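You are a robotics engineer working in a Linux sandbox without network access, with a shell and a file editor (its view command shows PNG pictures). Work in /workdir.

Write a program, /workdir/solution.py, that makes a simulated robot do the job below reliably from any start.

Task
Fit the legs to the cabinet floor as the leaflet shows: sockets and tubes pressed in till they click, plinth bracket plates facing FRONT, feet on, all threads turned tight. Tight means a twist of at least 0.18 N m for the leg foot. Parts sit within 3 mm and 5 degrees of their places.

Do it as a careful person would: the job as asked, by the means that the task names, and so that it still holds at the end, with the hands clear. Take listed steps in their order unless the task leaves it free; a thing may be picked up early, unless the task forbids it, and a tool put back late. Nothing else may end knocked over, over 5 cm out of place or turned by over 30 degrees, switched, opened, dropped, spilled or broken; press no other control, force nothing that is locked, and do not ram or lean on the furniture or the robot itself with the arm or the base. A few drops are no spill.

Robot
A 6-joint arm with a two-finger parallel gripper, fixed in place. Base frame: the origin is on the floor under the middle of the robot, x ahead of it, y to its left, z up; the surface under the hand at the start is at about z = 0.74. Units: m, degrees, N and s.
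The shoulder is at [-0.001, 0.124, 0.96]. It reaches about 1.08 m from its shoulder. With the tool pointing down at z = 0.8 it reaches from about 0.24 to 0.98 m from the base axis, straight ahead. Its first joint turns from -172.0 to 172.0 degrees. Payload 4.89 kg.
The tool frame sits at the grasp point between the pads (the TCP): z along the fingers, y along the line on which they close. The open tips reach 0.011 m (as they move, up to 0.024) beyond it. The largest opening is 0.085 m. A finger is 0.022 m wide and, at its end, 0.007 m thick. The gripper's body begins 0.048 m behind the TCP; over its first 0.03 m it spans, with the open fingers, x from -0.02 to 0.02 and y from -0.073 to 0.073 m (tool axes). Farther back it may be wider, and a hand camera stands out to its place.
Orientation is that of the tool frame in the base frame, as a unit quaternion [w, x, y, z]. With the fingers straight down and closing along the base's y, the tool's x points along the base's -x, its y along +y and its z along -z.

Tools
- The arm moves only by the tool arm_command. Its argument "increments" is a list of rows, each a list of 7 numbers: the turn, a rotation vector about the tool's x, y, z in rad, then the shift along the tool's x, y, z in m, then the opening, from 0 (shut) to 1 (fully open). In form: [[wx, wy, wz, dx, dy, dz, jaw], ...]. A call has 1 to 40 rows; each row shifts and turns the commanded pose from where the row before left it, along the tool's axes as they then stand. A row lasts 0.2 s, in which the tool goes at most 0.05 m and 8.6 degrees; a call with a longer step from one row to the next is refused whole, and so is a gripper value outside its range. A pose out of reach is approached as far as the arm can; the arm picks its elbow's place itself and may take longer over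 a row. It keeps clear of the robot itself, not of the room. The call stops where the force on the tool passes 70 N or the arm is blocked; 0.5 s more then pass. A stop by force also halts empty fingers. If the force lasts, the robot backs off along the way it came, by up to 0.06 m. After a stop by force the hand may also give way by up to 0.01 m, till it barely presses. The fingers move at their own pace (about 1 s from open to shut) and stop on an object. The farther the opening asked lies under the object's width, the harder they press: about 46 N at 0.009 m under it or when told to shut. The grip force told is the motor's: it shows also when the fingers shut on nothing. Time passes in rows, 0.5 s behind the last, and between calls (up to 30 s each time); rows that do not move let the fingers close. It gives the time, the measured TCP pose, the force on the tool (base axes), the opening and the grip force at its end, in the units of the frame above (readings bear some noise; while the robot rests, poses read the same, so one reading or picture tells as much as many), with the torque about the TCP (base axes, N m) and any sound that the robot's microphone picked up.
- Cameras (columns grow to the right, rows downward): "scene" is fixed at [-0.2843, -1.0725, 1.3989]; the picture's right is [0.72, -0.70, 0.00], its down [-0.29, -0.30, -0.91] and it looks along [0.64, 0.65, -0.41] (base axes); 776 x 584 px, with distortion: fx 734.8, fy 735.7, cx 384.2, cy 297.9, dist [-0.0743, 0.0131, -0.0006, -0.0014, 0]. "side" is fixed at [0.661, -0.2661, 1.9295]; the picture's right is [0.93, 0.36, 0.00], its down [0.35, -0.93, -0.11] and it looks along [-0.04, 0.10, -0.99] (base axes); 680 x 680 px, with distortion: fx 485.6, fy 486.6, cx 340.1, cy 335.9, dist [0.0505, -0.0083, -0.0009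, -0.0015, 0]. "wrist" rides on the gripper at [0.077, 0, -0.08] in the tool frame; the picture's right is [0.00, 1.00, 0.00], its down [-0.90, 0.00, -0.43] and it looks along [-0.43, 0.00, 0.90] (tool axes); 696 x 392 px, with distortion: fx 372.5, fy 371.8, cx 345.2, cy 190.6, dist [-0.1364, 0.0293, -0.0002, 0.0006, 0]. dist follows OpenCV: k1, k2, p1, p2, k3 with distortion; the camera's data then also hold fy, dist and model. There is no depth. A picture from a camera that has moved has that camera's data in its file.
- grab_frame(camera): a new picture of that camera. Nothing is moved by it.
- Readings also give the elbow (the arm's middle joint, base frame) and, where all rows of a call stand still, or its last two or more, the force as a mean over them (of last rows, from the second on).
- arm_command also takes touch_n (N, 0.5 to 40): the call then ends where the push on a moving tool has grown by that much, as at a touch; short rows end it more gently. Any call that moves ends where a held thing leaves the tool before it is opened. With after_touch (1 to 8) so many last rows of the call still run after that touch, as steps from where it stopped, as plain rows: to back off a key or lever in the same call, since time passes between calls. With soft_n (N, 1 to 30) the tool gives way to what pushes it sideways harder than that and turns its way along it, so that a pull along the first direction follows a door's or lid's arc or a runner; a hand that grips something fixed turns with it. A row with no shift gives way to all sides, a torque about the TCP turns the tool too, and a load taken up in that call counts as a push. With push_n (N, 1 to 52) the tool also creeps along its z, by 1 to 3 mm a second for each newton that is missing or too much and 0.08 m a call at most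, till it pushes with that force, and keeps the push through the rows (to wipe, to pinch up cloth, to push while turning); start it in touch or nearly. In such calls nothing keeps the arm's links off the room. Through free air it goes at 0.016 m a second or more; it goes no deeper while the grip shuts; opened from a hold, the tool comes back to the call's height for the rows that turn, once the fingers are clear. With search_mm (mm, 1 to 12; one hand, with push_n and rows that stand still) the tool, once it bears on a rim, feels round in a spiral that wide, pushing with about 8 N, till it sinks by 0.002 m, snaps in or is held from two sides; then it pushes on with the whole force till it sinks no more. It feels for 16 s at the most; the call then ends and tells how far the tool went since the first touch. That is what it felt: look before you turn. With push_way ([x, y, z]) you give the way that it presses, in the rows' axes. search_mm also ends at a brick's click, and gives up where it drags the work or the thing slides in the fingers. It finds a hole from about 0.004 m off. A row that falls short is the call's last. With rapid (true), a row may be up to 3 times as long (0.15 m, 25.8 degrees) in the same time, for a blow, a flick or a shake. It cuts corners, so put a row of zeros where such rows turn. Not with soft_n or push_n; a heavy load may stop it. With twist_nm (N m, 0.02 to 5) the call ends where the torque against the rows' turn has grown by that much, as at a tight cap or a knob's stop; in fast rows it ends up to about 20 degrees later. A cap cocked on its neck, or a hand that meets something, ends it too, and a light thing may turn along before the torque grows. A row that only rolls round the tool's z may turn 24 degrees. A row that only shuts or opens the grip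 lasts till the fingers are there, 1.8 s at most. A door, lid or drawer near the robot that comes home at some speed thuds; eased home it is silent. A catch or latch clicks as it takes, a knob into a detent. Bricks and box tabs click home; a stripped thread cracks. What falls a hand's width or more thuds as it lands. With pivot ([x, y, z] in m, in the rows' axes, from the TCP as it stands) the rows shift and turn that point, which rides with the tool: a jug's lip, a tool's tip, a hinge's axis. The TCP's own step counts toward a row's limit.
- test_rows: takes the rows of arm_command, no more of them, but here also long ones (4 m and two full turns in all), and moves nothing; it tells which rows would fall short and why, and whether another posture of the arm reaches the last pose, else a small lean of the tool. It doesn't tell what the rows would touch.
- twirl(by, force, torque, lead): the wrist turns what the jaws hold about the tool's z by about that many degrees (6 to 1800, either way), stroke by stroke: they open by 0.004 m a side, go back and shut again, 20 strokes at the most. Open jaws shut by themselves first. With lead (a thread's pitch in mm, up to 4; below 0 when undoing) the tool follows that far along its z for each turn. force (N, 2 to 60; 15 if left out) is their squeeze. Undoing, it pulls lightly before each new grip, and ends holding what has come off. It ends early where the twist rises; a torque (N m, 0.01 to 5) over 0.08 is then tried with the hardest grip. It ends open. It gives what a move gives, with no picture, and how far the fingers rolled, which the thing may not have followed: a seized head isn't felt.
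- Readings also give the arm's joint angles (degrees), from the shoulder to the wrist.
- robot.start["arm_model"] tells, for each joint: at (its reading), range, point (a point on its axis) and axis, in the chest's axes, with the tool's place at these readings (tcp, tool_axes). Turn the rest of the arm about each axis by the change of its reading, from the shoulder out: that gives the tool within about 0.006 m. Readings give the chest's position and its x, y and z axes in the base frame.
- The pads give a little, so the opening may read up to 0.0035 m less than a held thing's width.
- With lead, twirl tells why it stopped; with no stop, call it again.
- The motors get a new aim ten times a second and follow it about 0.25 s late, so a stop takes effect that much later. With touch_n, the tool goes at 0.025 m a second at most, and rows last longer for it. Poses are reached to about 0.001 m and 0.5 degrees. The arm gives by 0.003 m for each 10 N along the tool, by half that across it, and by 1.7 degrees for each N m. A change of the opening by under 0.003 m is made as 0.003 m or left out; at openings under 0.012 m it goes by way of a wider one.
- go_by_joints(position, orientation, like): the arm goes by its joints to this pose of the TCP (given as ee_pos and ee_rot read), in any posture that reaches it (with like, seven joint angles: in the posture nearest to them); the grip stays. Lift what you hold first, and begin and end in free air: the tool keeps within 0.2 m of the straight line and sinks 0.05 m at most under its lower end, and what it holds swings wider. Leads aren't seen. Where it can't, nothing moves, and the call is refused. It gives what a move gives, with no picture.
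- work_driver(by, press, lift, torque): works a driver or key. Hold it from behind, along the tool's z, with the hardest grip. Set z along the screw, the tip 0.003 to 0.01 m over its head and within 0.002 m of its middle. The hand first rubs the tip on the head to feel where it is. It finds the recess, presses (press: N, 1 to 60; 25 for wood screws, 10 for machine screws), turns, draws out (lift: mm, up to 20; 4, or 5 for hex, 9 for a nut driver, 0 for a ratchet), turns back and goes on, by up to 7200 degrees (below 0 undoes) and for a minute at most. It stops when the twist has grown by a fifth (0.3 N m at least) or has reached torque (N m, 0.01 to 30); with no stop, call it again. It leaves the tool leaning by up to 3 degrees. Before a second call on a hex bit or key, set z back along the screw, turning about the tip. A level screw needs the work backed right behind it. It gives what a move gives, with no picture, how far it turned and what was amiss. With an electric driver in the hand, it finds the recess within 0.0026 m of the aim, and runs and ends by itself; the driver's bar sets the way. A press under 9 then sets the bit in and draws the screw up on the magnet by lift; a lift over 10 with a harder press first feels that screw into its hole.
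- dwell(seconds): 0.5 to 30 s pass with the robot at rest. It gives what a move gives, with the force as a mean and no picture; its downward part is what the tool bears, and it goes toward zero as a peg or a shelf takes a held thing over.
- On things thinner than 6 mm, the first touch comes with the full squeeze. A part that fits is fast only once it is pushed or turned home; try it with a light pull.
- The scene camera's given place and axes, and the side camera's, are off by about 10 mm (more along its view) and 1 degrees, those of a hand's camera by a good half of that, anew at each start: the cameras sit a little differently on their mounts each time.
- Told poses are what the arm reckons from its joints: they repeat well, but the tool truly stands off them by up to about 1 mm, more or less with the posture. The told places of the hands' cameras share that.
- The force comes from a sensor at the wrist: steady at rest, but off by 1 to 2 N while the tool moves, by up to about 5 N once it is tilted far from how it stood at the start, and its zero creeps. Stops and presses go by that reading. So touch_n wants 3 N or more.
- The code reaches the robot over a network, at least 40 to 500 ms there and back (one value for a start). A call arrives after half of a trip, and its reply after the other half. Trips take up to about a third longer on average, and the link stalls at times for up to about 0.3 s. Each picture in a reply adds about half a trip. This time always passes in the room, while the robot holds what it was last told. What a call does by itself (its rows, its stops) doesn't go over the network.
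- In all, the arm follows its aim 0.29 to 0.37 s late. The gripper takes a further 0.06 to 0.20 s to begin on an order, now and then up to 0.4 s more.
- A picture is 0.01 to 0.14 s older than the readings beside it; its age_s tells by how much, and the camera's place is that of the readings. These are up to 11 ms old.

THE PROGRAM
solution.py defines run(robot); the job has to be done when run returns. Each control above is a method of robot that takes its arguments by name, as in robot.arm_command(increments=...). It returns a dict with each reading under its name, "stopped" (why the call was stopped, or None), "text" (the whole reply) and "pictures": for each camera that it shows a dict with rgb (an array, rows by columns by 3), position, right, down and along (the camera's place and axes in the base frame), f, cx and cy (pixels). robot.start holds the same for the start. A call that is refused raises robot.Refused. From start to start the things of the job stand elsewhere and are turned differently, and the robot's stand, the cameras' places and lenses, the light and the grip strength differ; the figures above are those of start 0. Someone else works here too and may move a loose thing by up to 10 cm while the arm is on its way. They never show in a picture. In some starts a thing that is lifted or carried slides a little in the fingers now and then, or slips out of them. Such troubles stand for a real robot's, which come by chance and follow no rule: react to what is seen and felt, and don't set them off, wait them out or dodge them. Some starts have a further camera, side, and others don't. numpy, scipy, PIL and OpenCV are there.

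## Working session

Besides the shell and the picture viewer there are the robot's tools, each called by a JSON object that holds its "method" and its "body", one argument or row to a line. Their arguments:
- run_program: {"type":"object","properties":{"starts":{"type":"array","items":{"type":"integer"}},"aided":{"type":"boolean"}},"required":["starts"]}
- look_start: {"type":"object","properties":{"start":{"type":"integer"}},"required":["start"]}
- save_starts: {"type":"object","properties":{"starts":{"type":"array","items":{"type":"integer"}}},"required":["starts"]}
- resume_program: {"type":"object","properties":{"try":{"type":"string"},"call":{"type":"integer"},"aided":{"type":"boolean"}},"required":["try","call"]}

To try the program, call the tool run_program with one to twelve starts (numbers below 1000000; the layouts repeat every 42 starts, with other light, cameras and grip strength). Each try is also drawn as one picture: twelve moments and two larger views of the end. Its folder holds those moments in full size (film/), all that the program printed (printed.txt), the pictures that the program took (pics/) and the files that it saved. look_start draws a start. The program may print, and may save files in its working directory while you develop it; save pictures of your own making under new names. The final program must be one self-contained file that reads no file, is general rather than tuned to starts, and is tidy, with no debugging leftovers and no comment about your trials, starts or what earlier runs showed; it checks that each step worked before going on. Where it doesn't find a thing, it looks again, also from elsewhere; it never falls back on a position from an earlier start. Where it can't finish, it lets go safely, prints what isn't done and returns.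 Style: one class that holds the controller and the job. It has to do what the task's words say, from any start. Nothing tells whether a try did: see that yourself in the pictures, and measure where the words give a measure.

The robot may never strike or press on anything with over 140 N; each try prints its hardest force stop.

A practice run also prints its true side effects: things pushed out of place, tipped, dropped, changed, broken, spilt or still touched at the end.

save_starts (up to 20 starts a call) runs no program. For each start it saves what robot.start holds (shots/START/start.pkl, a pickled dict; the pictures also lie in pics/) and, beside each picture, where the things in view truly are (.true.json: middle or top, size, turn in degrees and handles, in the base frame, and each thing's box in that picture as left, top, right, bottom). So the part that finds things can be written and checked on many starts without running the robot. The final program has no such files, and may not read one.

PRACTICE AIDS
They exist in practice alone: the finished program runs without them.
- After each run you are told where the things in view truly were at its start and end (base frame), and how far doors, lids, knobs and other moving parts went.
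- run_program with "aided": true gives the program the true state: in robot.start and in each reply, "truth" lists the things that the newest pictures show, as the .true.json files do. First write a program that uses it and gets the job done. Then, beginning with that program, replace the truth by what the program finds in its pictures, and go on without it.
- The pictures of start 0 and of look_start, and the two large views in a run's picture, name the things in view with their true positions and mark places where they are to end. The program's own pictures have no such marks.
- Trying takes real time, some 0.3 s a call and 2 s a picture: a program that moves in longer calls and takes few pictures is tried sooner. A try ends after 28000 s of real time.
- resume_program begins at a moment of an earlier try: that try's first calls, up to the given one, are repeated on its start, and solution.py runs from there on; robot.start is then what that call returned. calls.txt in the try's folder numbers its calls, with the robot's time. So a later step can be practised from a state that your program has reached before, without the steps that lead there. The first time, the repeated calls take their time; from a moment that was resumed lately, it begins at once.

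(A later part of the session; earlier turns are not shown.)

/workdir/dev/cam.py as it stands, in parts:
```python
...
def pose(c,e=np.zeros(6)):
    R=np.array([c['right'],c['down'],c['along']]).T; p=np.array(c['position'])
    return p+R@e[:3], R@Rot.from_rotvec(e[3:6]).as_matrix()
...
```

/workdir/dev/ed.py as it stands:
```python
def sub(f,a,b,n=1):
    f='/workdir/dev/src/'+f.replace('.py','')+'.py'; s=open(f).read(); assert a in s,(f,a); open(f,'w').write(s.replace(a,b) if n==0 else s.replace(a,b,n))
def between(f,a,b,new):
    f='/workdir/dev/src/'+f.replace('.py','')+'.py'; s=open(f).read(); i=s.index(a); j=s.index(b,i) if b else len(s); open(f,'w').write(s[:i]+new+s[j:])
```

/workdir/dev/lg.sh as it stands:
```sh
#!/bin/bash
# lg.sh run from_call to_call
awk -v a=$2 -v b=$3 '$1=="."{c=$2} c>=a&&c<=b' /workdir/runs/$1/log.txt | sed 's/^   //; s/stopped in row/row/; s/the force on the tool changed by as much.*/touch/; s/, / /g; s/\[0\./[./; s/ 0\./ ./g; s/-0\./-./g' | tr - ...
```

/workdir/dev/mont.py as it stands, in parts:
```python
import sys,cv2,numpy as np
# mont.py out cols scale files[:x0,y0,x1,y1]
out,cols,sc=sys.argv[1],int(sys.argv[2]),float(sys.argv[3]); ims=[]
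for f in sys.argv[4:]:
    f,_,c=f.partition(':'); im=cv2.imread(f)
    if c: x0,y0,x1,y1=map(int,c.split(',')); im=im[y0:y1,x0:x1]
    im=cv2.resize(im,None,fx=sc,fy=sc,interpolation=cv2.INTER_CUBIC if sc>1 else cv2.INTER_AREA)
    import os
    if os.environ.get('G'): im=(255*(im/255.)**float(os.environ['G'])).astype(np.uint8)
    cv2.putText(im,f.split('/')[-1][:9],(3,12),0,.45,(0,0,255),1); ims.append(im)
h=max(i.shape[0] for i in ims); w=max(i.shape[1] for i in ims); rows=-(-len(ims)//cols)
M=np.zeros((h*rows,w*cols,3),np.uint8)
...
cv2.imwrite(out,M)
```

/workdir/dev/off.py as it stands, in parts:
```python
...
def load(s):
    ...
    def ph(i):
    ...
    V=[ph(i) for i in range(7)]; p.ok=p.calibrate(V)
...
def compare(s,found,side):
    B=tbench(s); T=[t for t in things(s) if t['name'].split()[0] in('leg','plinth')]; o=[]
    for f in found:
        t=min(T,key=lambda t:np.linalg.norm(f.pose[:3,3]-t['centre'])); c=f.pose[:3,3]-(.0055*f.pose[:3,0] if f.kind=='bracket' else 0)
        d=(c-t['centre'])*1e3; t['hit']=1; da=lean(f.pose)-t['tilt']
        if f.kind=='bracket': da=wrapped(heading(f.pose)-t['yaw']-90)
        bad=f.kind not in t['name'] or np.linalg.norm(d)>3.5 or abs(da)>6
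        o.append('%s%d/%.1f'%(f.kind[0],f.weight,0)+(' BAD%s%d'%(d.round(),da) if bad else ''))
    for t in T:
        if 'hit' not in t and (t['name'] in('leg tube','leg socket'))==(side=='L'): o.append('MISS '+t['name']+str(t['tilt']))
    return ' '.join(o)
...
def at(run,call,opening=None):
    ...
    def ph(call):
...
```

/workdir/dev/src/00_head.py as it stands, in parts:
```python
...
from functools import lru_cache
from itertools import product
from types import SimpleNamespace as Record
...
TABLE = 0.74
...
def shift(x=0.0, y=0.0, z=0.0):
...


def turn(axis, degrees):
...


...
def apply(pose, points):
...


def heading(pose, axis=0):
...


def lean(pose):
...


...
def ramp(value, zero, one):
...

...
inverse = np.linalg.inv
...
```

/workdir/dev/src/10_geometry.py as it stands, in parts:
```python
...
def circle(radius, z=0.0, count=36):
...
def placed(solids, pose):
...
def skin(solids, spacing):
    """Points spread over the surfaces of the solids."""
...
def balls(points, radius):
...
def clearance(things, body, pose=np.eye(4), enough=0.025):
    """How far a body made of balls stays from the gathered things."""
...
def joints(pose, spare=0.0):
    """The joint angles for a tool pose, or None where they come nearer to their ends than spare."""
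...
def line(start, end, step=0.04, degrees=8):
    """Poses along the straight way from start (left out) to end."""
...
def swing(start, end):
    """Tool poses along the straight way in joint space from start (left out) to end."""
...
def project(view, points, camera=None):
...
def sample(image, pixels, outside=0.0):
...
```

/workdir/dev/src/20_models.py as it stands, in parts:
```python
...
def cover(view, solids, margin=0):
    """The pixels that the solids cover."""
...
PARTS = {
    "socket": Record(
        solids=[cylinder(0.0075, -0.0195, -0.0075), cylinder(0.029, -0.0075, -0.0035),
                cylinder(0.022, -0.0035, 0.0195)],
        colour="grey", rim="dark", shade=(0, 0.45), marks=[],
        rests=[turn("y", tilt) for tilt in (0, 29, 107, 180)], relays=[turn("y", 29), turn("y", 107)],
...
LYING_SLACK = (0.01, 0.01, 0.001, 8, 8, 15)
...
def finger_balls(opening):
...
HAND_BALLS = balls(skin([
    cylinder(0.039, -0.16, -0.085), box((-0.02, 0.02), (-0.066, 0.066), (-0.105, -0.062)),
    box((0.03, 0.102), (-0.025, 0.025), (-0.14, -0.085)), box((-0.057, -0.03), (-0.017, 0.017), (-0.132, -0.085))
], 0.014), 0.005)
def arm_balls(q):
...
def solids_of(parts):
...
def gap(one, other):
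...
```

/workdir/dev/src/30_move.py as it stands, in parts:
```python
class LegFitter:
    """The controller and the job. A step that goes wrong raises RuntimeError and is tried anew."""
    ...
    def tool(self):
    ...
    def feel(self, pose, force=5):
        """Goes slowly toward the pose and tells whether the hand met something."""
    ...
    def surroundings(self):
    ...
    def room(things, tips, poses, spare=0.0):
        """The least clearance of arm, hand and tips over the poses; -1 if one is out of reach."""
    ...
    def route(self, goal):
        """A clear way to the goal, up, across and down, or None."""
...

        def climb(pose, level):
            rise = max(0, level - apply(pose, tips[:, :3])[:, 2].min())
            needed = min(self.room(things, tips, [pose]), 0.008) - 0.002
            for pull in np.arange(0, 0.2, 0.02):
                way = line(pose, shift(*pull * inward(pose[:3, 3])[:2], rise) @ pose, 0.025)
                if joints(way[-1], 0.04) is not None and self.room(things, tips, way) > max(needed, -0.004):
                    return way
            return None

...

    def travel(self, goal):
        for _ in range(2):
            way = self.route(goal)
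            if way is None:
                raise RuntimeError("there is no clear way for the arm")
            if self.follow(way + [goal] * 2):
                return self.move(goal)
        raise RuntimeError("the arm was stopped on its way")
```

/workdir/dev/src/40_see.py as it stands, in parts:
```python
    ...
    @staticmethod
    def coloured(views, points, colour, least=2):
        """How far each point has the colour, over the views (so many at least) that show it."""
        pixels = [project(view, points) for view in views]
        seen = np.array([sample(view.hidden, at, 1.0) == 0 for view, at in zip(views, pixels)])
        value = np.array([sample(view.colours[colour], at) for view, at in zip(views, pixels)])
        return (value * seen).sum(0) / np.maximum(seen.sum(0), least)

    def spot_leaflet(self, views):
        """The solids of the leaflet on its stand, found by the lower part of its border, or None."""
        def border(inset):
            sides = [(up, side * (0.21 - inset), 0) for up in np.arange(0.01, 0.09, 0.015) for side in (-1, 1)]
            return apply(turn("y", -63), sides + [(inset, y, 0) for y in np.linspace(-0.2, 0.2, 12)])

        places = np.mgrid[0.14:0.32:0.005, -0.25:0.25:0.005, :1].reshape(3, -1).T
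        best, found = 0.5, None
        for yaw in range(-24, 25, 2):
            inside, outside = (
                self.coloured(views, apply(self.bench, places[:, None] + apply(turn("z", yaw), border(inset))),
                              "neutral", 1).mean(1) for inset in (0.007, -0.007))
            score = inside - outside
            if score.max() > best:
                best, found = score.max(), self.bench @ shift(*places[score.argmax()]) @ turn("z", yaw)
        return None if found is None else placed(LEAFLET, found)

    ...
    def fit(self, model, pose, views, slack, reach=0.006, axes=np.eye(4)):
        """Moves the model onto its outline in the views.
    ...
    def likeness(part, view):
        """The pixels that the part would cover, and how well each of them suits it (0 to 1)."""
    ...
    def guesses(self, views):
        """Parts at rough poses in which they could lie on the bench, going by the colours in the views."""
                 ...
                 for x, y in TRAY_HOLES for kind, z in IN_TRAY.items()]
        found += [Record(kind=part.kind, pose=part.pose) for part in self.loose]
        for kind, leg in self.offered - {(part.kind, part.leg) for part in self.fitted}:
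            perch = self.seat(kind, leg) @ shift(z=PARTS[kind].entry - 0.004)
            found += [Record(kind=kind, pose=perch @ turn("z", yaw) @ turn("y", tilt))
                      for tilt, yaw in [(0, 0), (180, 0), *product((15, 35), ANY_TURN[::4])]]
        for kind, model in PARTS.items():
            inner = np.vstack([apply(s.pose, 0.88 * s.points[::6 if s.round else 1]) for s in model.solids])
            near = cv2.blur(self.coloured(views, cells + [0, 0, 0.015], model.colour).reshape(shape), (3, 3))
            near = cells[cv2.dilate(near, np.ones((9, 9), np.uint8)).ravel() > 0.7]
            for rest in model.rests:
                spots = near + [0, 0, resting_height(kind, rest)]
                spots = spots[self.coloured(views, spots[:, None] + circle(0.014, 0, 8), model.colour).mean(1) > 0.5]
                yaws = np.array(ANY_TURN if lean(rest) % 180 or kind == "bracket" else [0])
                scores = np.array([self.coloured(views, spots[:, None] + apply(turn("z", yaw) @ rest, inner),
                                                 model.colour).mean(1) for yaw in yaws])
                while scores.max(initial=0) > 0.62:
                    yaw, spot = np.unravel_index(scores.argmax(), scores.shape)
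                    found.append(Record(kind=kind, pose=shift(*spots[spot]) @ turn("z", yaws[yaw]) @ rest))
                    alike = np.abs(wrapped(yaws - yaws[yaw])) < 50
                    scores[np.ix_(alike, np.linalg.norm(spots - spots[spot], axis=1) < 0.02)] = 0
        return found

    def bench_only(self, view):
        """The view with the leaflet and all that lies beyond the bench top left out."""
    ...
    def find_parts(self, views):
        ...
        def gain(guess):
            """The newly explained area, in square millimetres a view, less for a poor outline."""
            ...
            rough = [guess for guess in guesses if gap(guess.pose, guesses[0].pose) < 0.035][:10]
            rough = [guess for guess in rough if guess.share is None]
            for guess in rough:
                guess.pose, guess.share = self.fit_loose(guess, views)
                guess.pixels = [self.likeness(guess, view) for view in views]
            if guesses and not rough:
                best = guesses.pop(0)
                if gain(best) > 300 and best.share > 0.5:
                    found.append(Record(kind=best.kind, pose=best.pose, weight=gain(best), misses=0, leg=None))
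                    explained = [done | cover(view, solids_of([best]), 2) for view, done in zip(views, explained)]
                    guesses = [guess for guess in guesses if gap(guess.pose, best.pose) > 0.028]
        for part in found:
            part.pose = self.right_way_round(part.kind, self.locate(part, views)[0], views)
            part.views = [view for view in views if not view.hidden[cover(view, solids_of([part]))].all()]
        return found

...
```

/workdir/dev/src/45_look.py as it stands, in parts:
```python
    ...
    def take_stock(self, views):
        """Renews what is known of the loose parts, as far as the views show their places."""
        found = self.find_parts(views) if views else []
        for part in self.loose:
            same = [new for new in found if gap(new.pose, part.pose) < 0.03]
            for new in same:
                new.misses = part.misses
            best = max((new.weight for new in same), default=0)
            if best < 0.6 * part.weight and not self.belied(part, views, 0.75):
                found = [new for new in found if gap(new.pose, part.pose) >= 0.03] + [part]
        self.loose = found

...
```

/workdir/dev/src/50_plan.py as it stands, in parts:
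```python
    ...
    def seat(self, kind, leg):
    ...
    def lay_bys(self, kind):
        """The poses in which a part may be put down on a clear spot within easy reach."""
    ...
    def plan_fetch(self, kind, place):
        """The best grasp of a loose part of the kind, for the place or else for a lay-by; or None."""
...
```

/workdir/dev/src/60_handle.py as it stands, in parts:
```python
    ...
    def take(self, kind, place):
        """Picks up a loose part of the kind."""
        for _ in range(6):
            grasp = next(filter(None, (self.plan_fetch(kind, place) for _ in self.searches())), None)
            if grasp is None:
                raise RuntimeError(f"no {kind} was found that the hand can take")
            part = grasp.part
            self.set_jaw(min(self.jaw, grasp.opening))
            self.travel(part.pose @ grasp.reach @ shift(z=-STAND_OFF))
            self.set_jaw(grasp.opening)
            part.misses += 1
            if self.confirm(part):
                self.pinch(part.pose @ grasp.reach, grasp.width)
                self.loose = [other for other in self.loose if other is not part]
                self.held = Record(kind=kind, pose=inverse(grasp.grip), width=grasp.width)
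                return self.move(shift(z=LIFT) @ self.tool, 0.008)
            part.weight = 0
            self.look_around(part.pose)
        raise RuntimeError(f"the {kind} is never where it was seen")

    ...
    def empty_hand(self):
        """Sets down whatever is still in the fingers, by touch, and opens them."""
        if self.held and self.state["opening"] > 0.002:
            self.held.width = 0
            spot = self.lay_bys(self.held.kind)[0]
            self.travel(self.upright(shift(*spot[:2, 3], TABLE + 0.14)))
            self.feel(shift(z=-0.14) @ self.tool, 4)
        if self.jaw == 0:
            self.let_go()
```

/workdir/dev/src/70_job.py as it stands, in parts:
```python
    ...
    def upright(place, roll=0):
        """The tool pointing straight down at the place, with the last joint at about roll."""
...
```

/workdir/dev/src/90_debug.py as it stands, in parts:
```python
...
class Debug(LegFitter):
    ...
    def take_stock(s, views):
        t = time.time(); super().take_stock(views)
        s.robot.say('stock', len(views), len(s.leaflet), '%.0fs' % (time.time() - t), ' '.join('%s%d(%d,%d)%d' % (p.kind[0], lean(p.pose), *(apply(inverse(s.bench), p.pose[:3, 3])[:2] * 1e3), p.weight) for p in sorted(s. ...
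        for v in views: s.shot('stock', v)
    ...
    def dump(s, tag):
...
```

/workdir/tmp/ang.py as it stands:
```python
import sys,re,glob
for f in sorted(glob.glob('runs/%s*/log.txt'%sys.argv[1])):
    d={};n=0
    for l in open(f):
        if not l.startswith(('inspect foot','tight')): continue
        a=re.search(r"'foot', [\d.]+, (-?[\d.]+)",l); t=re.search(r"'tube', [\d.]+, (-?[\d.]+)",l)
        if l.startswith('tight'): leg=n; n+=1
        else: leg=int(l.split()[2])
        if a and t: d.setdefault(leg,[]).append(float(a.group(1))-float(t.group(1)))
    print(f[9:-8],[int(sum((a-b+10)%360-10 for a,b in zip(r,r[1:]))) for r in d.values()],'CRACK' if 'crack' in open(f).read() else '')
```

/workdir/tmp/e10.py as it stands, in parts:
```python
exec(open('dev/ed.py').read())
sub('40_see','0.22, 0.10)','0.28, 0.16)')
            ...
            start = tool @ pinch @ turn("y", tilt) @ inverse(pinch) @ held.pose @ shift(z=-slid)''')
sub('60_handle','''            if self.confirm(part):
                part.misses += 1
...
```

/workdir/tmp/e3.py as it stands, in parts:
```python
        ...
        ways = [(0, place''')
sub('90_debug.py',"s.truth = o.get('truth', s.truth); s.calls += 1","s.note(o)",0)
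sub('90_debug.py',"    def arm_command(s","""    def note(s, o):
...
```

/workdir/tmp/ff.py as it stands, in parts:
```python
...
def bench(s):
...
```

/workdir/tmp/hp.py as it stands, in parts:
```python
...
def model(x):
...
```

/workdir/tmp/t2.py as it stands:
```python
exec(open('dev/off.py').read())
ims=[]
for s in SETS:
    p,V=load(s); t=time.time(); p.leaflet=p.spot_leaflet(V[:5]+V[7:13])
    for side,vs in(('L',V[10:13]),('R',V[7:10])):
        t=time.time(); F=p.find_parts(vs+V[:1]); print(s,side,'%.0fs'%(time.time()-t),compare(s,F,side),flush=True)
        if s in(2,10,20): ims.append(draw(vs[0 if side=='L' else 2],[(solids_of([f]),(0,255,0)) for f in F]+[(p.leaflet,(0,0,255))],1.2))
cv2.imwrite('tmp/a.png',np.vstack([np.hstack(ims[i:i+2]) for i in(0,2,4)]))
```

```bash
cd /workdir; python3 tmp/ang.py 017; echo; dev/lg.sh 017_start25 250 306 165 | grep -v '^floor' | awk 'NR<=14 || /^[a-zA-Z]/ || NR>36' | uniq | head -50; echo; grep -v '^   \.' runs/017_start27/log.txt | grep -E 'stock|plan tube|=====.*tube' | sed -E 's/[bfs][0-9]+\([-0-9,]+\)[0-9]+ //g' | head -24 | cut -c1-200
```

```text
start13 [1073, 1070, 1072, 1075] 
start14 [1071, 1074, 1073, 1071] 
start17 [1071, 1071, 1075, 1072] 
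start18 [1073, 1073, 1075, 1071] 
start20 [1072, 1071, 1074, 1073] 
start25 [] 
start27 [] 
start28 [1073, 1071, 1072, 1071] 

. 250 t612 1  [.6105 -.0638 .7696] F [2.7 -1.6 -.6] M [0.09 .25 -.23] o .0339 41.7   
. 251 t614 6  [.6102 -.0638 .8] F [2.2 -1.8 -2.1] M [0.09 .2 -.2] o .0339 41.6   
. 252 t622 40  [.4461 .4871 .9606] F [0.0 -4.3 -2.1] M [0.35 .12 -.36] o .0339 41.8   
. 253 t625 9  [.3959 .5154 .8909] F [-.5 -4.8 -2.1] M [0.34 .09 -.39] o .0339 41.4   
held tube [-.8 .3 1.4] .7 [.93] like .97 ERR [0.1 .8 1.5] tilt 1/1
. 255 t626 3  [.3987 .518 .8918] F [-.9 -4.9 -2.1] M [0.34 .05 -.37] o .0339 42.0   
. 256 t630 13 {touch_n: 5} [.3997 .5173 .8464] F [-1.0 -4.4 -1.4] M [0.35 .1 -.37] o .0339 41.5  row 13: touch
. 257 t631 1 {touch_n: 8} [.4 .5178 .8459] F [-1.0 -4.3 -1.3] M [0.31 .13 -.37] o .0339 41.2  row 1: touch
. 258 t632 1  [.3996 .517 .8463] F [-.7 -4.7 -1.6] M [0.32 .07 -.38] o .0449 .0   
. 259 t635 8  [.4264 .5446 .877] F [-.7 -5.3 -1.5] M [0.39 .06 -.42] o .0449 .1   
. 260 t641 27  [.3903 .5089 .9195] F [0.6 .2 -1.3] M [-.01 .1 .0] o .0449 .0   
inspect tube 2 .9 [-.4 -.4 2.1] lean .8 yaw 1.7 shows .93 ERR [-.6 -.1 .6] tilt 1/0 
. 262 t642 1  [.3904 .5089 .9195] F [0.2 .1 -1.5] M [0.0 .05 .0] o .0616 .0   
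. 263 t645 11  [.3898 .5085 .8347] F [-.1 -.4 -1.0] M [0.07 -.01 .0] o .0616 .1   
plan tube 1s lean 90 cost 6.5 tilt 19/110 free 8.5 w34 o52
confirm True [1.0 .2 -.1] 0 shows .98 ERR [-.2 1.3 -.1] tilt 90/90
TROUBLE the fingers missed the part [press_in bring take pinch]
. 284 t697 36  [.8464 .1731 1.0812] F [2.2 .2 -1.7] M [-.09 .18 -.15] o .0519 .1   
. 285 t699 1  [.8464 .1731 1.0812] F [2.2 .0 -2.2] M [-.09 .15 -.15] o .085 .0   
. 287 t705 29  [.8019 .2162 1.0881] F [-1.4 -.6 -2.1] M [0.16 -.11 -.08] o .085 .1   
. 289 t709 13  [.709 .3089 1.087] F [-1.7 -.9 -2.0] M [0.2 -.15 -.08] o .085 .0   
. 291 t712 10  [.6152 .4021 1.0848] F [-2.3 -1.1 -2.1] M [0.24 -.21 -.13] o .085 .1   
. 293 t718 28  [.4725 .5464 1.0856] F [2.2 -.1 -1.7] M [-.04 .21 -.1] o .085 .0   
. 295 t721 10  [.3783 .6374 1.0857] F [1.3 -.2 -1.3] M [0.01 .12 -.06] o .085 .2   
. 297 t724 12  [.2848 .7309 1.0879] F [1.5 -.4 -1.7] M [0.02 .13 -.06] o .085 .1   
. 299 t727 11  [.1846 .8138 1.0889] F [1.0 .8 -2.2] M [-.13 .03 -.07] o .085 .1   
stock 8 3 27s b0(66,-255)1477 b0(89,-359)1459 f0(-36,-442)1831 f0(-178,-261)1585 f0(-153,-456)1424 f0(-200,-47)1449 t90(212,188)3010
plan tube 2s lean 90 cost 6.5 tilt 9/99 free 6.0 w34 o52
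. 301 t755 1  [.1847 .8137 1.0889] F [1.1 .5 -1.8] M [-.09 .06 -.05] o .0519 .0   
. 302 t760 20  [.5655 .7718 .8418] F [-.5 .4 -.9] M [-.03 -.06 .0] o .0519 .1   
confirm True [.6 -.4 -.1] 12 shows .96 ERR [0.2 .4 -.1] tilt 91/90
. 304 t765 19 {touch_n: 6} [.5737 .7818 .7677] F [-1.0 -.6 -1.9] M [0.14 -.08 .0] o .0523 .0   
. 305 t766 1  [.5736 .7819 .768] F [-1.1 -.2 -1.0] M [0.04 -.08 .0] o .0335 42.0   
. 306 t768 6  [.5733 .7812 .798] F [-1.2 -.3 -1.8] M [0.11 -.13 -.03] o .0335 41.3   
TROUBLE there is no clear way for the arm [press_in bring lay_by hover travel]
===== withdrawing call 306

stock 8 3 109s t90(272,325)3125 t0(51,239)1565 t0(124,252)1417
===== rear left tube call 148
plan tube 1s lean 0 cost 0.0 tilt 0/0 free 9.0 w34 o52
===== rear right tube call 176
plan tube 0s lean 0 cost 0.0 tilt 0/0 free 9.0 w34 o52
===== front left tube call 204
plan tube 1s lean 90 cost 7.3 tilt 29/120 free 9.0 w34 o52
stock 3 3 1s t90(-303,341)3117
plan tube 1s lean 90 cost 2.4 tilt 40/50 free 9.0 w34 o52
===== front right tube call 255
plan tube 0s None
stock 8 3 27s f0(-278,-328)1404
plan tube 0s None
stock 3 3 0s f0(-278,-328)1404
plan tube 0s None
stock 3 3 2s f0(-278,-328)1404
plan tube 0s None
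stock 3 3 3s f0(-278,-328)1404
plan tube 0s None
stock 3 3 0s f0(-278,-328)1404
plan tube 0s None
stock 3 3 5s f0(-220,1)1572
plan tube 0s None
stock 3 3 5s f0(219,-285)2211
```

```bash
cd /workdir && ls runs/017_start27/d00[23]*stock* | tr '\n' ' '; python3 dev/mont.py tmp/m.png 2 0.9 $(ls runs/017_start27/d00[23]*stock* | tail -4 | head -3) runs/017_start25/d0303_confirm.jpg; dev/lg.sh 017_start25 274 283 165; grep -n 'stock' runs/017_start27/log.txt | head -1 | cut -c1-400; grep -h '^stock 8' runs/017*/log.txt | awk '{printf "%s ",$4}'
```

```text
runs/017_start27/d0021_stock.jpg runs/017_start27/d0023_stock.jpg runs/017_start27/d0025_stock.jpg runs/017_start27/d0027_stock.jpg runs/017_start27/d0029_stock.jpg runs/017_start27/d0031_stock.jpg . 274 t669 12  [.3878 .5068 .8925] F [0.1 -.3 -1.5] M [0.06 .01 -.01] o .0729 .0   
. 275 t670 3  [.3901 .5092 .8992] F [0.2 .1 -1.6] M [0.0 .04 -.01] o .0729 .0   
===== front right tube call 275
plan tube 1s lean 90 cost 6.5 tilt 19/110 free 8.5 w34 o52
. 276 t673 1  [.3901 .5092 .8992] F [-.2 -.1 -1.9] M [0.02 -.02 -.02] o .0515 .0   
. 277 t678 22  [.5677 .7854 .8434] F [-.7 1.2 -2.1] M [-.1 -.12 -.03] o .0515 .1   
confirm True [1.0 .2 -.1] 0 shows .98 ERR [-.2 1.3 -.1] tilt 90/90
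. 279 t683 20 {touch_n: 6} [.5787 .8082 .7708] F [-.4 .9 -1.6] M [-.06 -.06 -.01] o .0515 .0   
. 280 t684 1  [.5786 .8082 .7713] F [-.4 .7 -1.7] M [-.02 -.07 -.01] o .0 30.3   
. 281 t686 3  [.5786 .8082 .7713] F [-.6 .5 -1.9] M [0.0 -.09 -.01] o .0 30.8   
. 282 t687 1  [.5786 .8082 .7713] F [-.2 .8 -2.1] M [-.02 -.05 .0] o .0523 .1   
. 283 t689 6  [.5695 .7845 .8416] F [-.2 1.1 -2.0] M [-.07 -.03 -.02] o .0519 .0   
TROUBLE the fingers missed the part [press_in bring take pinch]
19:stock 8 3 109s b0(72,-471)1397 b0(68,-275)1300 f0(219,-286)1829 f0(-89,-481)1656 f0(-221,1)1447 f0(-278,-328)1401 s0(-15,364)1963 s0(-106,365)1841 s0(-105,275)1767 s0(-15,275)1755 t90(272,325)3125 t0(51,239)1565 t0(124,252)1417
96s 26s 118s 107s 27s 101s 12s 117s 32s 15s 104s 27s 109s 27s 25s 19s 23s 26s 24s 23s 22s 111s 21s 
```

View /workdir/tmp/m.png

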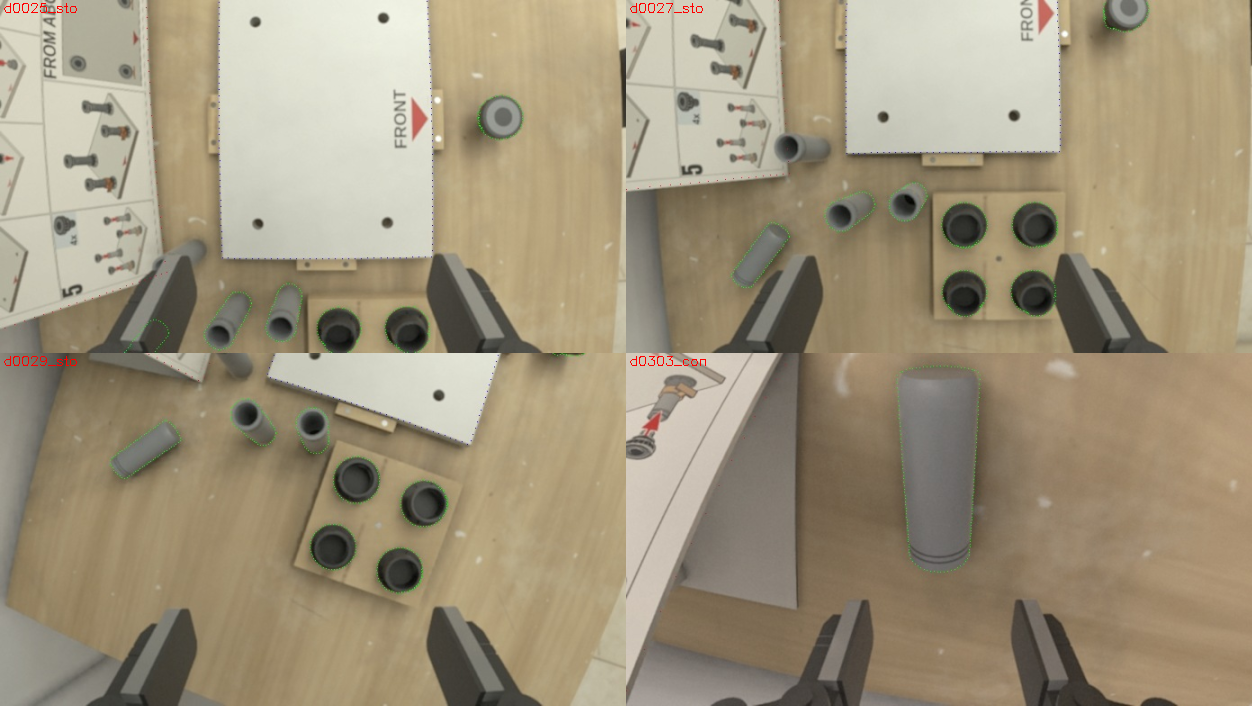

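```bash
cd /workdir && cat > tmp/d27.py <<'E'
exec(open('dev/off.py').read())
r='017_start27'; p=at(r,31); T=shift(.405,.795,.7875)
print((apply(inverse(p.bench),T[:3,3])*1e3).round(), (inverse(p.bench)@p.leaflet[1].pose)[:2,3], heading(inverse(p.bench)@p.leaflet[1].pose))
calls=[i+1 for i,l in enumerate(open(f'runs/{r}/calls.txt')) if 'grab' in l]
for cs in ([c for c in calls if c<32][-8:],[c for c in calls if 272<c<345]):
    V=[p.bench_only(p.ph(c)) for c in cs]; o=[]
    for c,v in zip(cs,V):
        w,s=p.likeness(Record(kind='tube',pose=T),v); n=cover(v,placed(PARTS['tube'].solids,T)).sum()
        if n: o.append('%d:%d/%d %.2f'%(c,len(w),n,s.mean() if len(w) else 0))
    print(o)
    if len(V)==8:
        print([(g.kind,int(lean(g.pose)),int(gap(g.pose,T)*1e3)) for g in p.guesses(V) if gap(g.pose,T)<.06])
        P,sh=p.fit(PARTS['tube'],T,V,LYING_SLACK); print(gap(P,T),sh)
r='017_start25'; p=at(r,303); p.ph(303); 
calls=[i+1 for i,l in enumerate(open(f'runs/{r}/calls.txt')) if 'grab' in l and 284<i<301]
T=p.tool; p.take_stock([p.ph(c) for c in calls]); t=[q for q in p.loose if q.kind=='tube'][0]; p.loose=[q for q in p.loose if q is not t]
print((inverse(p.bench)@p.leaflet[1].pose)[:2,3], heading(inverse(p.bench)@p.leaflet[1].pose),heading(inverse(p.bench)@t.pose,2))
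G=T.copy(); G[:3,3]=[.5736,.7819,.768]; p.held=Record(kind='tube',pose=inverse(G)@t.pose,width=.034); th=p.surroundings()
tips=balls(skin(solids_of([p.held]),.008),0)
for z in np.arange(0,.3,.03):
    Q=shift(z=z)@G; print(round(z,2),[int(1e3*clearance(th,b,Q)) for b in (tips,finger_balls(.034),HAND_BALLS)],joints(Q) is not None and int(1e3*clearance(th,arm_balls(joints(Q)))),end=' | ')
G[2,3]+=.03; x,y,z,w=Rotation.from_matrix(G[:3,:3]).as_quat(); p.state.update(ee_pos=G[:3,3],ee_rot=[w,x,y,z],opening=.034)
for q in p.loose: q.views=[]
del p.ph; p.robot=None; pickle.dump(vars(p),open('tmp/st25.pkl','wb'))
E
python3 tmp/d27.py
```

```text
[184. 178.  47.] [0.34226249 0.00680126] 3.999999999999998
['23:294/294 0.92', '25:405/1953 0.84', '27:1209/1866 0.84', '29:964/988 0.78']
[('socket', 29, 29), ('socket', 29, 28), ('socket', 29, 29), ('socket', 29, 28), ('socket', 107, 21), ('socket', 107, 21), ('socket', 107, 24), ('socket', 107, 22), ('socket', 107, 24), ('foot', 0, 23), ('foot', 66, 28), ('foot', 36, 23), ('foot', 36, 23), ('foot', 36, 23), ('foot', 36, 23)]
0.0027510960836378477 0.8818181818181818
['277:3801/3801 0.84', '290:1279/1279 0.89', '292:1211/1211 0.91', '294:1670/1670 0.94', '313:0/36 0.00', '319:134/2069 1.00', '321:1717/2507 0.81', '329:2202/4157 0.80', '331:0/2060 0.00', '333:838/838 0.89', '341:279/279 0.92', '343:391/1954 0.85']
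[ 0.28226249 -0.09319874] 4.0000000000000036 18.974298339880132
0.0 [0, 3, 3] 25 | 0.03 [25, 25, 4] 25 | 0.06 [25, 25, 6] 25 | 0.09 [25, 25, 11] 25 | 0.12 [25, 25, 14] 25 | 0.15 [25, 25, 20] 25 | 0.18 [25, 25, 25] 25 | 0.21 [25, 25, 25] False | 0.24 [25, 25, 25] False | 0.27 [25, 25, 25] False | 
```

```bash
cd /workdir && cat > tmp/e11.py <<'E'
exec(open('dev/ed.py').read())
between('30_move','        def climb(pose, level):','    def travel(','''        def ease(pose):
            q = joints(pose, 0.04)
            return -1 if q is None else np.clip(self.room(things, tips, [pose]), 0, 0.02) * ramp(q[2], -0.3, 0.45)

        def climb(way, level):
            """Leads the way up to the level, stepping aside where that gives more room or keeps it in reach."""
            while apply(way[-1], tips[:, :3])[:, 2].min() < level:
                way.append(shift(z=0.024) @ way[-1])
                if ease(way[-1]) < 0.017:
                    aside = max((shift(*side) @ way[-1] for side in circle(0.018, 0, 8)), key=ease)
                    way[-1] = aside if ease(aside) > 1.15 * ease(way[-1]) + 0.002 else way[-1]
            return joints(way[-1])

        direct = line(self.tool, goal, 0.01, 5)
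        if len(direct) < 6 and self.room(things, tips, direct) > 0.003:
            return direct
        up, down, needed = [self.tool], [goal], np.clip(self.room(things, tips, [goal]) - 0.002, -0.004, 0.006)
        for level in TABLE + np.array([0.11, 0.16, 0.2, 0.25, 0.31, 0.38]):
            start, end = climb(up, level), climb(down, level)
            if start is not None and end is not None and self.room(things, tips, down) > needed:
                across = swing(start, end)
                if self.room(things, tips, across) > 0.015:
                    return up[1:] + across + down[-2:0:-1] + [goal]
        return None

''')
between('40_see','    def coloured(','    def spot_leaflet(','''    def coloured(views, points, colour, least=1.4):
        """How far each group of points has the colour where the views show it, so many times at least."""
        total = count = 0
        for view in views:
            pixels = project(view, points)
            seen = sample(view.hidden, pixels, 1.0) == 0
            total, count = total + (sample(view.colours[colour], pixels) * seen).mean(-1), count + seen.mean(-1)
        return total / np.maximum(count, least)

''')
between('40_see','            inside, outside = (','            score = inside','''            inside, outside = (
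                self.coloured(views, places + apply(turn("z", heading(self.bench) + yaw), border(inset))[:, None],
                              "neutral", 1).mean(1) for inset in (0.007, -0.007))
''')
sub('40_see','''        places = np.mgrid[0.14:0.32:0.005, -0.25:0.25:0.005, :1].reshape(3, -1).T
''','''        spots = np.mgrid[0.14:0.32:0.005, -0.25:0.25:0.005, :1].reshape(3, -1).T
        places = apply(self.bench, spots)[:, None, None]
''')
sub('40_see','shift(*places[score.argmax()])','shift(*spots[score.argmax()])')
sub('40_see','''            near = cv2.blur(self.coloured(views, cells + [0, 0, 0.015], model.colour).reshape(shape), (3, 3))
            near = cells[cv2.dilate(near, np.ones((9, 9), np.uint8)).ravel() > 0.7]''','''            near = self.coloured(views, cells[:, None] + [0, 0, 0.015], model.colour).reshape(shape)
            near = cells[cv2.dilate(cv2.blur(near, (3, 3)), np.ones((9, 9), np.uint8)).ravel() > 0.7]''')
between('60_handle','            spot = self.lay_bys(self.held.kind)[0]','        if self.jaw == 0','''            above = self.upright(shift(*self.lay_bys(self.held.kind)[0][:2, 3], TABLE + 0.14))
            if self.route(above):
                self.travel(above)
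            self.feel(shift(z=TABLE - self.tool[2, 3]) @ self.tool, 4)
''')
E
python3 tmp/e11.py; cat > tmp/d25.py <<'E'
exec(open('dev/off.py').read())
p=LegFitter(Record(start={})); vars(p).update(pickle.load(open('tmp/st25.pkl','rb')))
for g in (p.upright(shift(*p.lay_bys('tube')[0][:2,3],.88)),p.upright(p.bench@shift(-.2,0,.35))):
    t=time.time(); w=p.route(g); print('%.2f'%(time.time()-t),w and (apply(inverse(p.bench),np.array(w)[:12,:3,3])*1e3).astype(int).tolist(),w and len(w))
r='017_start27'; p=at(r,31); p.loose=[]
calls=[i+1 for i,l in enumerate(open(f'runs/{r}/calls.txt')) if 'grab' in l and i<32]
V=[p.ph(c) for c in calls[1:]]; L=p.spot_leaflet(V[1:5]); print(gap(L[1].pose,p.leaflet[1].pose))
t=time.time(); p.take_stock(V[-8:]); print(time.time()-t,' '.join('%s%d(%d,%d)%d' % (q.kind[0], lean(q.pose), *(apply(inverse(p.bench), q.pose[:3, 3])[:2] * 1e3), q.weight) for q in p.loose))
p.loose=[q for q in p.loose if gap(q.pose,shift(.405,.795,.7875))<.02]
g=p.plan_fetch('tube',p.seat('tube',3)); print(g and (g.cost,180-lean(g.part.pose@g.reach),g.free))
E
python3 tmp/d25.py;  python3 tmp/t2.py > tmp/t2n.out 2>&1; grep -E 'BAD|MISS' tmp/t2n.out | sed 's#/0.0##g'; awk '{printf "%s ",$3}' tmp/t2n.out
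```

```text
0.09 [[244, 214, 82], [244, 214, 106], [244, 214, 130], [244, 214, 154], [244, 214, 178], [226, 214, 202], [227, 182, 204], [227, 150, 207], [225, 118, 209], [222, 87, 212], [217, 56, 214], [212, 26, 216]] 45
0.05 [[244, 214, 82], [244, 214, 106], [244, 214, 130], [244, 214, 154], [238, 202, 168], [232, 189, 182], [224, 178, 195], [216, 166, 209], [207, 155, 221], [197, 143, 234], [186, 133, 246], [175, 122, 257]] 35
0.0
recent line print(s,side,'%.0fs'%(time.time()-t),compare(s,F,side),flush=True)  line line line _count_reduce_items(arr, line arr.shape[mu.normalize_axis_index(ax,  1 Traceback (most recent call last):
  File "/workdir/tmp/d25.py", line 8, in <module>
    t=time.time(); p.take_stock(V[-8:]); print(time.time()-t,' '.join('%s%d(%d,%d)%d' % (q.kind[0], lean(q.pose), *(apply(inverse(p.bench), q.pose[:3, 3])[:2] * 1e3), q.weight) for q in p.loose))
                   ~~~~~~~~~~~~^^^^^^^^
  File "<string>", line 927, in take_stock
  File "<string>", line 805, in find_parts
  File "<string>", line 780, in guesses
    rcount = _count_reduce_items(arr, axis, keepdims=keepdims, where=where)
    items *= arr.shape[mu.normalize_axis_index(ax, arr.ndim)]
                       ~~~~~~~~~~~~~~~~~~~~~~~^^^^^^^^^^^^^^
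numpy.exceptions.AxisError: axis 1 is out of bounds for array of dimension 1
```

```bash
cd /workdir && python3 - <<'E'
exec(open('dev/ed.py').read())
sub('40_see','model.colour).mean(1) > 0.5]','model.colour) > 0.5]')
sub('40_see','model.colour).mean(1) for yaw','model.colour) for yaw')
E
python3 tmp/d25.py | tail -2 &  python3 tmp/t2.py > tmp/t2n.out 2>&1; wait; grep -E 'BAD|MISS' tmp/t2n.out | sed 's#/0.0##g'; awk '{printf "%s ",$3}' tmp/t2n.out
```

```text
26.495850086212158 t90(272,325)3125 s0(-15,364)1963 s0(-106,365)1841 f0(219,-286)1829 s0(-105,275)1767 s0(-15,275)1755 f0(-89,-481)1656 t0(51,239)1565 f0(-221,1)1447 t0(124,252)1417 f0(-278,-328)1401 b0(72,-471)1397 b0(68,-275)1300 t0(184,175)785
(np.float64(0.05321353701522746), np.float64(0.0036661324701299236), 0.009)
2 L 16s t2831 t2771 s2099 s2012 s2006 s1921 t1482 t1349 b1090 f1158 f975 f766 BAD[2. 3. 0.]0 b494 BAD[ 1. 14. 18.]124
2 R 17s f1984 b1713 f1722 f1744 b1570 t1464 s1449 s1422 s1438 s1401 f1416 t1125 BAD[0. 5. 0.]0 t1047
14 R 16s f1867 b1944 b1827 t1876 s1288 s1276 s1268 s1236 f1336 f1125 f841 t722 BAD[-18.   2.  -0.]0
20 L 15s t3127 t2643 s2150 s2054 s1999 s1764 t1637 t1620 f1074 b829 f656 f554 b379 BAD[-12.   9.  19.]44
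21 L 14s t3088 s2151 s2125 t2135 s2043 s1974 t1470 t1247 b1069 b958 f686 f577 BAD[-2.  3.  1.]0
22 L 14s t3145 t2597 t2917 s2026 s1911 s1838 s1587 t1197 f943 f870 b564 BAD[-7. -4. 19.]50 f371 b348 BAD[-6.  1. 19.]70
22 R 11s f1843 f1822 b1861 t1729 f1801 t1815 s1256 s1231 s1202 s1192 f1334 MISS plinth bracket0
23 L 13s t3054 t3057 t3080 t2827 s1867 s1834 s1788 s1716 b1173 b867 f341 BAD[-3.  4.  6.]-30
29 R 13s b1467 b1453 f1296 t1294 BAD[-4.  1.  0.]0 s1305 BAD[-3. -0.  0.]0 s1300 s1274 f1261 f1258 s1250 BAD[-4. -0.  0.]0 t1183 f1235
16s 17s 21s 15s 13s 15s 15s 19s 13s 16s 14s 12s 15s 15s 14s 15s 14s 11s 13s 13s 13s 13s 11s 13s 
```

```bash
cd /workdir && python3 - <<'E'
exec(open('dev/ed.py').read())
sub('40_see','''            part.views = [view for view in views if not view.hidden[cover(view, solids_of([part]))].all()]
''','''            points = skin(solids_of([part]), 0.015)
            shown = [1 - sample(view.hidden, project(view, points), 1.0).mean() for view in views]
            part.views, part.times_seen = list(compress(views, shown)), min(sum(shown), 2.4)
''')
sub('40_see','pose=best.pose, weight=gain(best), misses','pose=best.pose, misses')
sub('00_head','import product','import compress, product')
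sub('45_look','''            best = max((new.weight for new in same), default=0)
            if best < 0.6 * part.weight and''','''            best = max((new.times_seen for new in same), default=0)
            if best < 0.75 * part.times_seen and''')
sub('60_handle','part.weight = 0','part.times_seen = 0')
sub('90_debug','p.weight','p.times_seen * 10')
E
sed -i 's/f\.weight,0/f.times_seen*10,0/' dev/off.py; sed -i 's/q.weight/q.times_seen*10/' tmp/d25.py; python3 tmp/d25.py | tail -2; grep -n 'weight' dev/src/* | cut -c1-120; for s in 13 14 17 18 20 28; do echo "-- $s"; grep -E 'TROUBLE|confirm False|search|pop|thud|plan.*(cost [4-9]|cost [0-9][0-9])|inspect [a-z]+ [0-9] [0-9.]+ None' runs/017_start$s/log.txt | sed -E 's/F \[.*\] o/o/' | cut -c1-150; done; python3 tmp/he.py 017 016
```

```text
25.081711053848267 t90(272,325)23 s0(-15,364)24 s0(-106,365)24 f0(219,-286)24 s0(-105,275)24 s0(-15,275)24 f0(-89,-481)20 t0(51,239)24 f0(-221,1)24 t0(124,252)24 f0(-278,-328)24 b0(72,-471)24 b0(68,-275)24 t0(184,175)16
(np.float64(0.05321353701522746), np.float64(0.0036661324701299236), 0.009)
dev/src/40_see.py:149:                weighted = slopes.T * 0.25 / (1 + ((rows[:, 0] + slopes @ change) / max(width * sc
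dev/src/40_see.py:150:                change = -np.linalg.solve(weighted @ slopes + np.eye(6), weighted @ rows[:, 0] + x
-- 13
   . 43 t146 2 {'push_n': 12, 'search_mm': 4, 'push_way': [-0.01, -0.0, 1.0]} [0.7535, 0.1389, 0.7917] o 0.042 39.4   
plan tube 2s lean 90 cost 5.6 tilt 0/89 free 9.0 w34 o52
plan tube 1s lean 89 cost 5.5 tilt 0/89 free 9.0 w34 o52
TROUBLE the tube slipped out of the grip ['press_in', 'bring', 'insert', 'hover', 'travel', 'follow', '<genexpr>', 'command']
-- 14
confirm False [0.0, 0.0, 0.0] 0 shows 0.15 ERR [-32.9, -39.3, 0.0] tilt 90/90
   . 427 t1316 2 {'push_n': 12, 'search_mm': 4, 'push_way': [0.71, 0.01, 0.7]} [0.5687, -0.0589, 0.9062] o 0.0515 40.1   
-- 17
plan tube 2s lean 90 cost 5.6 tilt 0/89 free 9.0 w34 o52
plan tube 3s lean 89 cost 11.2 tilt 33/59 free 18.9 w34 o84
-- 18
plan tube 4s lean 89 cost 4.2 tilt 39/50 free 3.0 w34 o40
plan tube 1s lean 90 cost 5.0 tilt 30/59 free 24.6 w34 o84
-- 20
   . 43 t158 2 {'push_n': 12, 'search_mm': 4, 'push_way': [-0.02, 0.0, 1.0]} [0.4743, 0.663, 0.7911] o 0.042 32.6   
plan foot 4s lean 65 cost 9.3 tilt 25/90 free 5.6 w25 o43
TROUBLE the foot slipped out of the grip ['screw_on', 'bring', 'take', 'move', 'follow', '<genexpr>', 'command']
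-- 28
plan tube 9s lean 90 cost 4.6 tilt 30/59 free 3.1 w34 o45
plan tube 0s lean 89 cost 5.9 tilt 10/99 free 9.0 w34 o52
socket 48 xy mean 0.8 max 1.7 z 0.1 search 10
   613:65 0.9/0.5 S3 t0/0 w44; 623:65 0.4/0.3 S3 t0/0 w44; 623:73 0.6/-0.1 S3 t0/0 w44; 623:105 0.6/-0.1 S3 t0/0 w44; 713:38 0.9/0.1 S3 t0/0 w44; 720:38 0.1/0.5 S3 t0/0 w44; 725:38 0.6/0.3 S3 t0/0 w44; 725:47 0.8/0.0 S3 t0/0 w44; 727:38 1.4/0.1 S3 t0/0 w44; 727:69 1.4/-0.2 S3 t0/0 w44;
tube 46 xy mean 0.9 max 2.1 z 0.2 search 0
   725:177 2.1/-1.0 1 t0/0 w34;
bracket 16 xy mean 1.0 max 1.6 z 0.6 search 0
   
foot 33 xy mean 1.0 max 9.2 z 0.4 search 1
   714:422 9.2/-3.3 S3 t4/40 w54; 714:432 2.8/-0.4 1 t4/40 w54;
```

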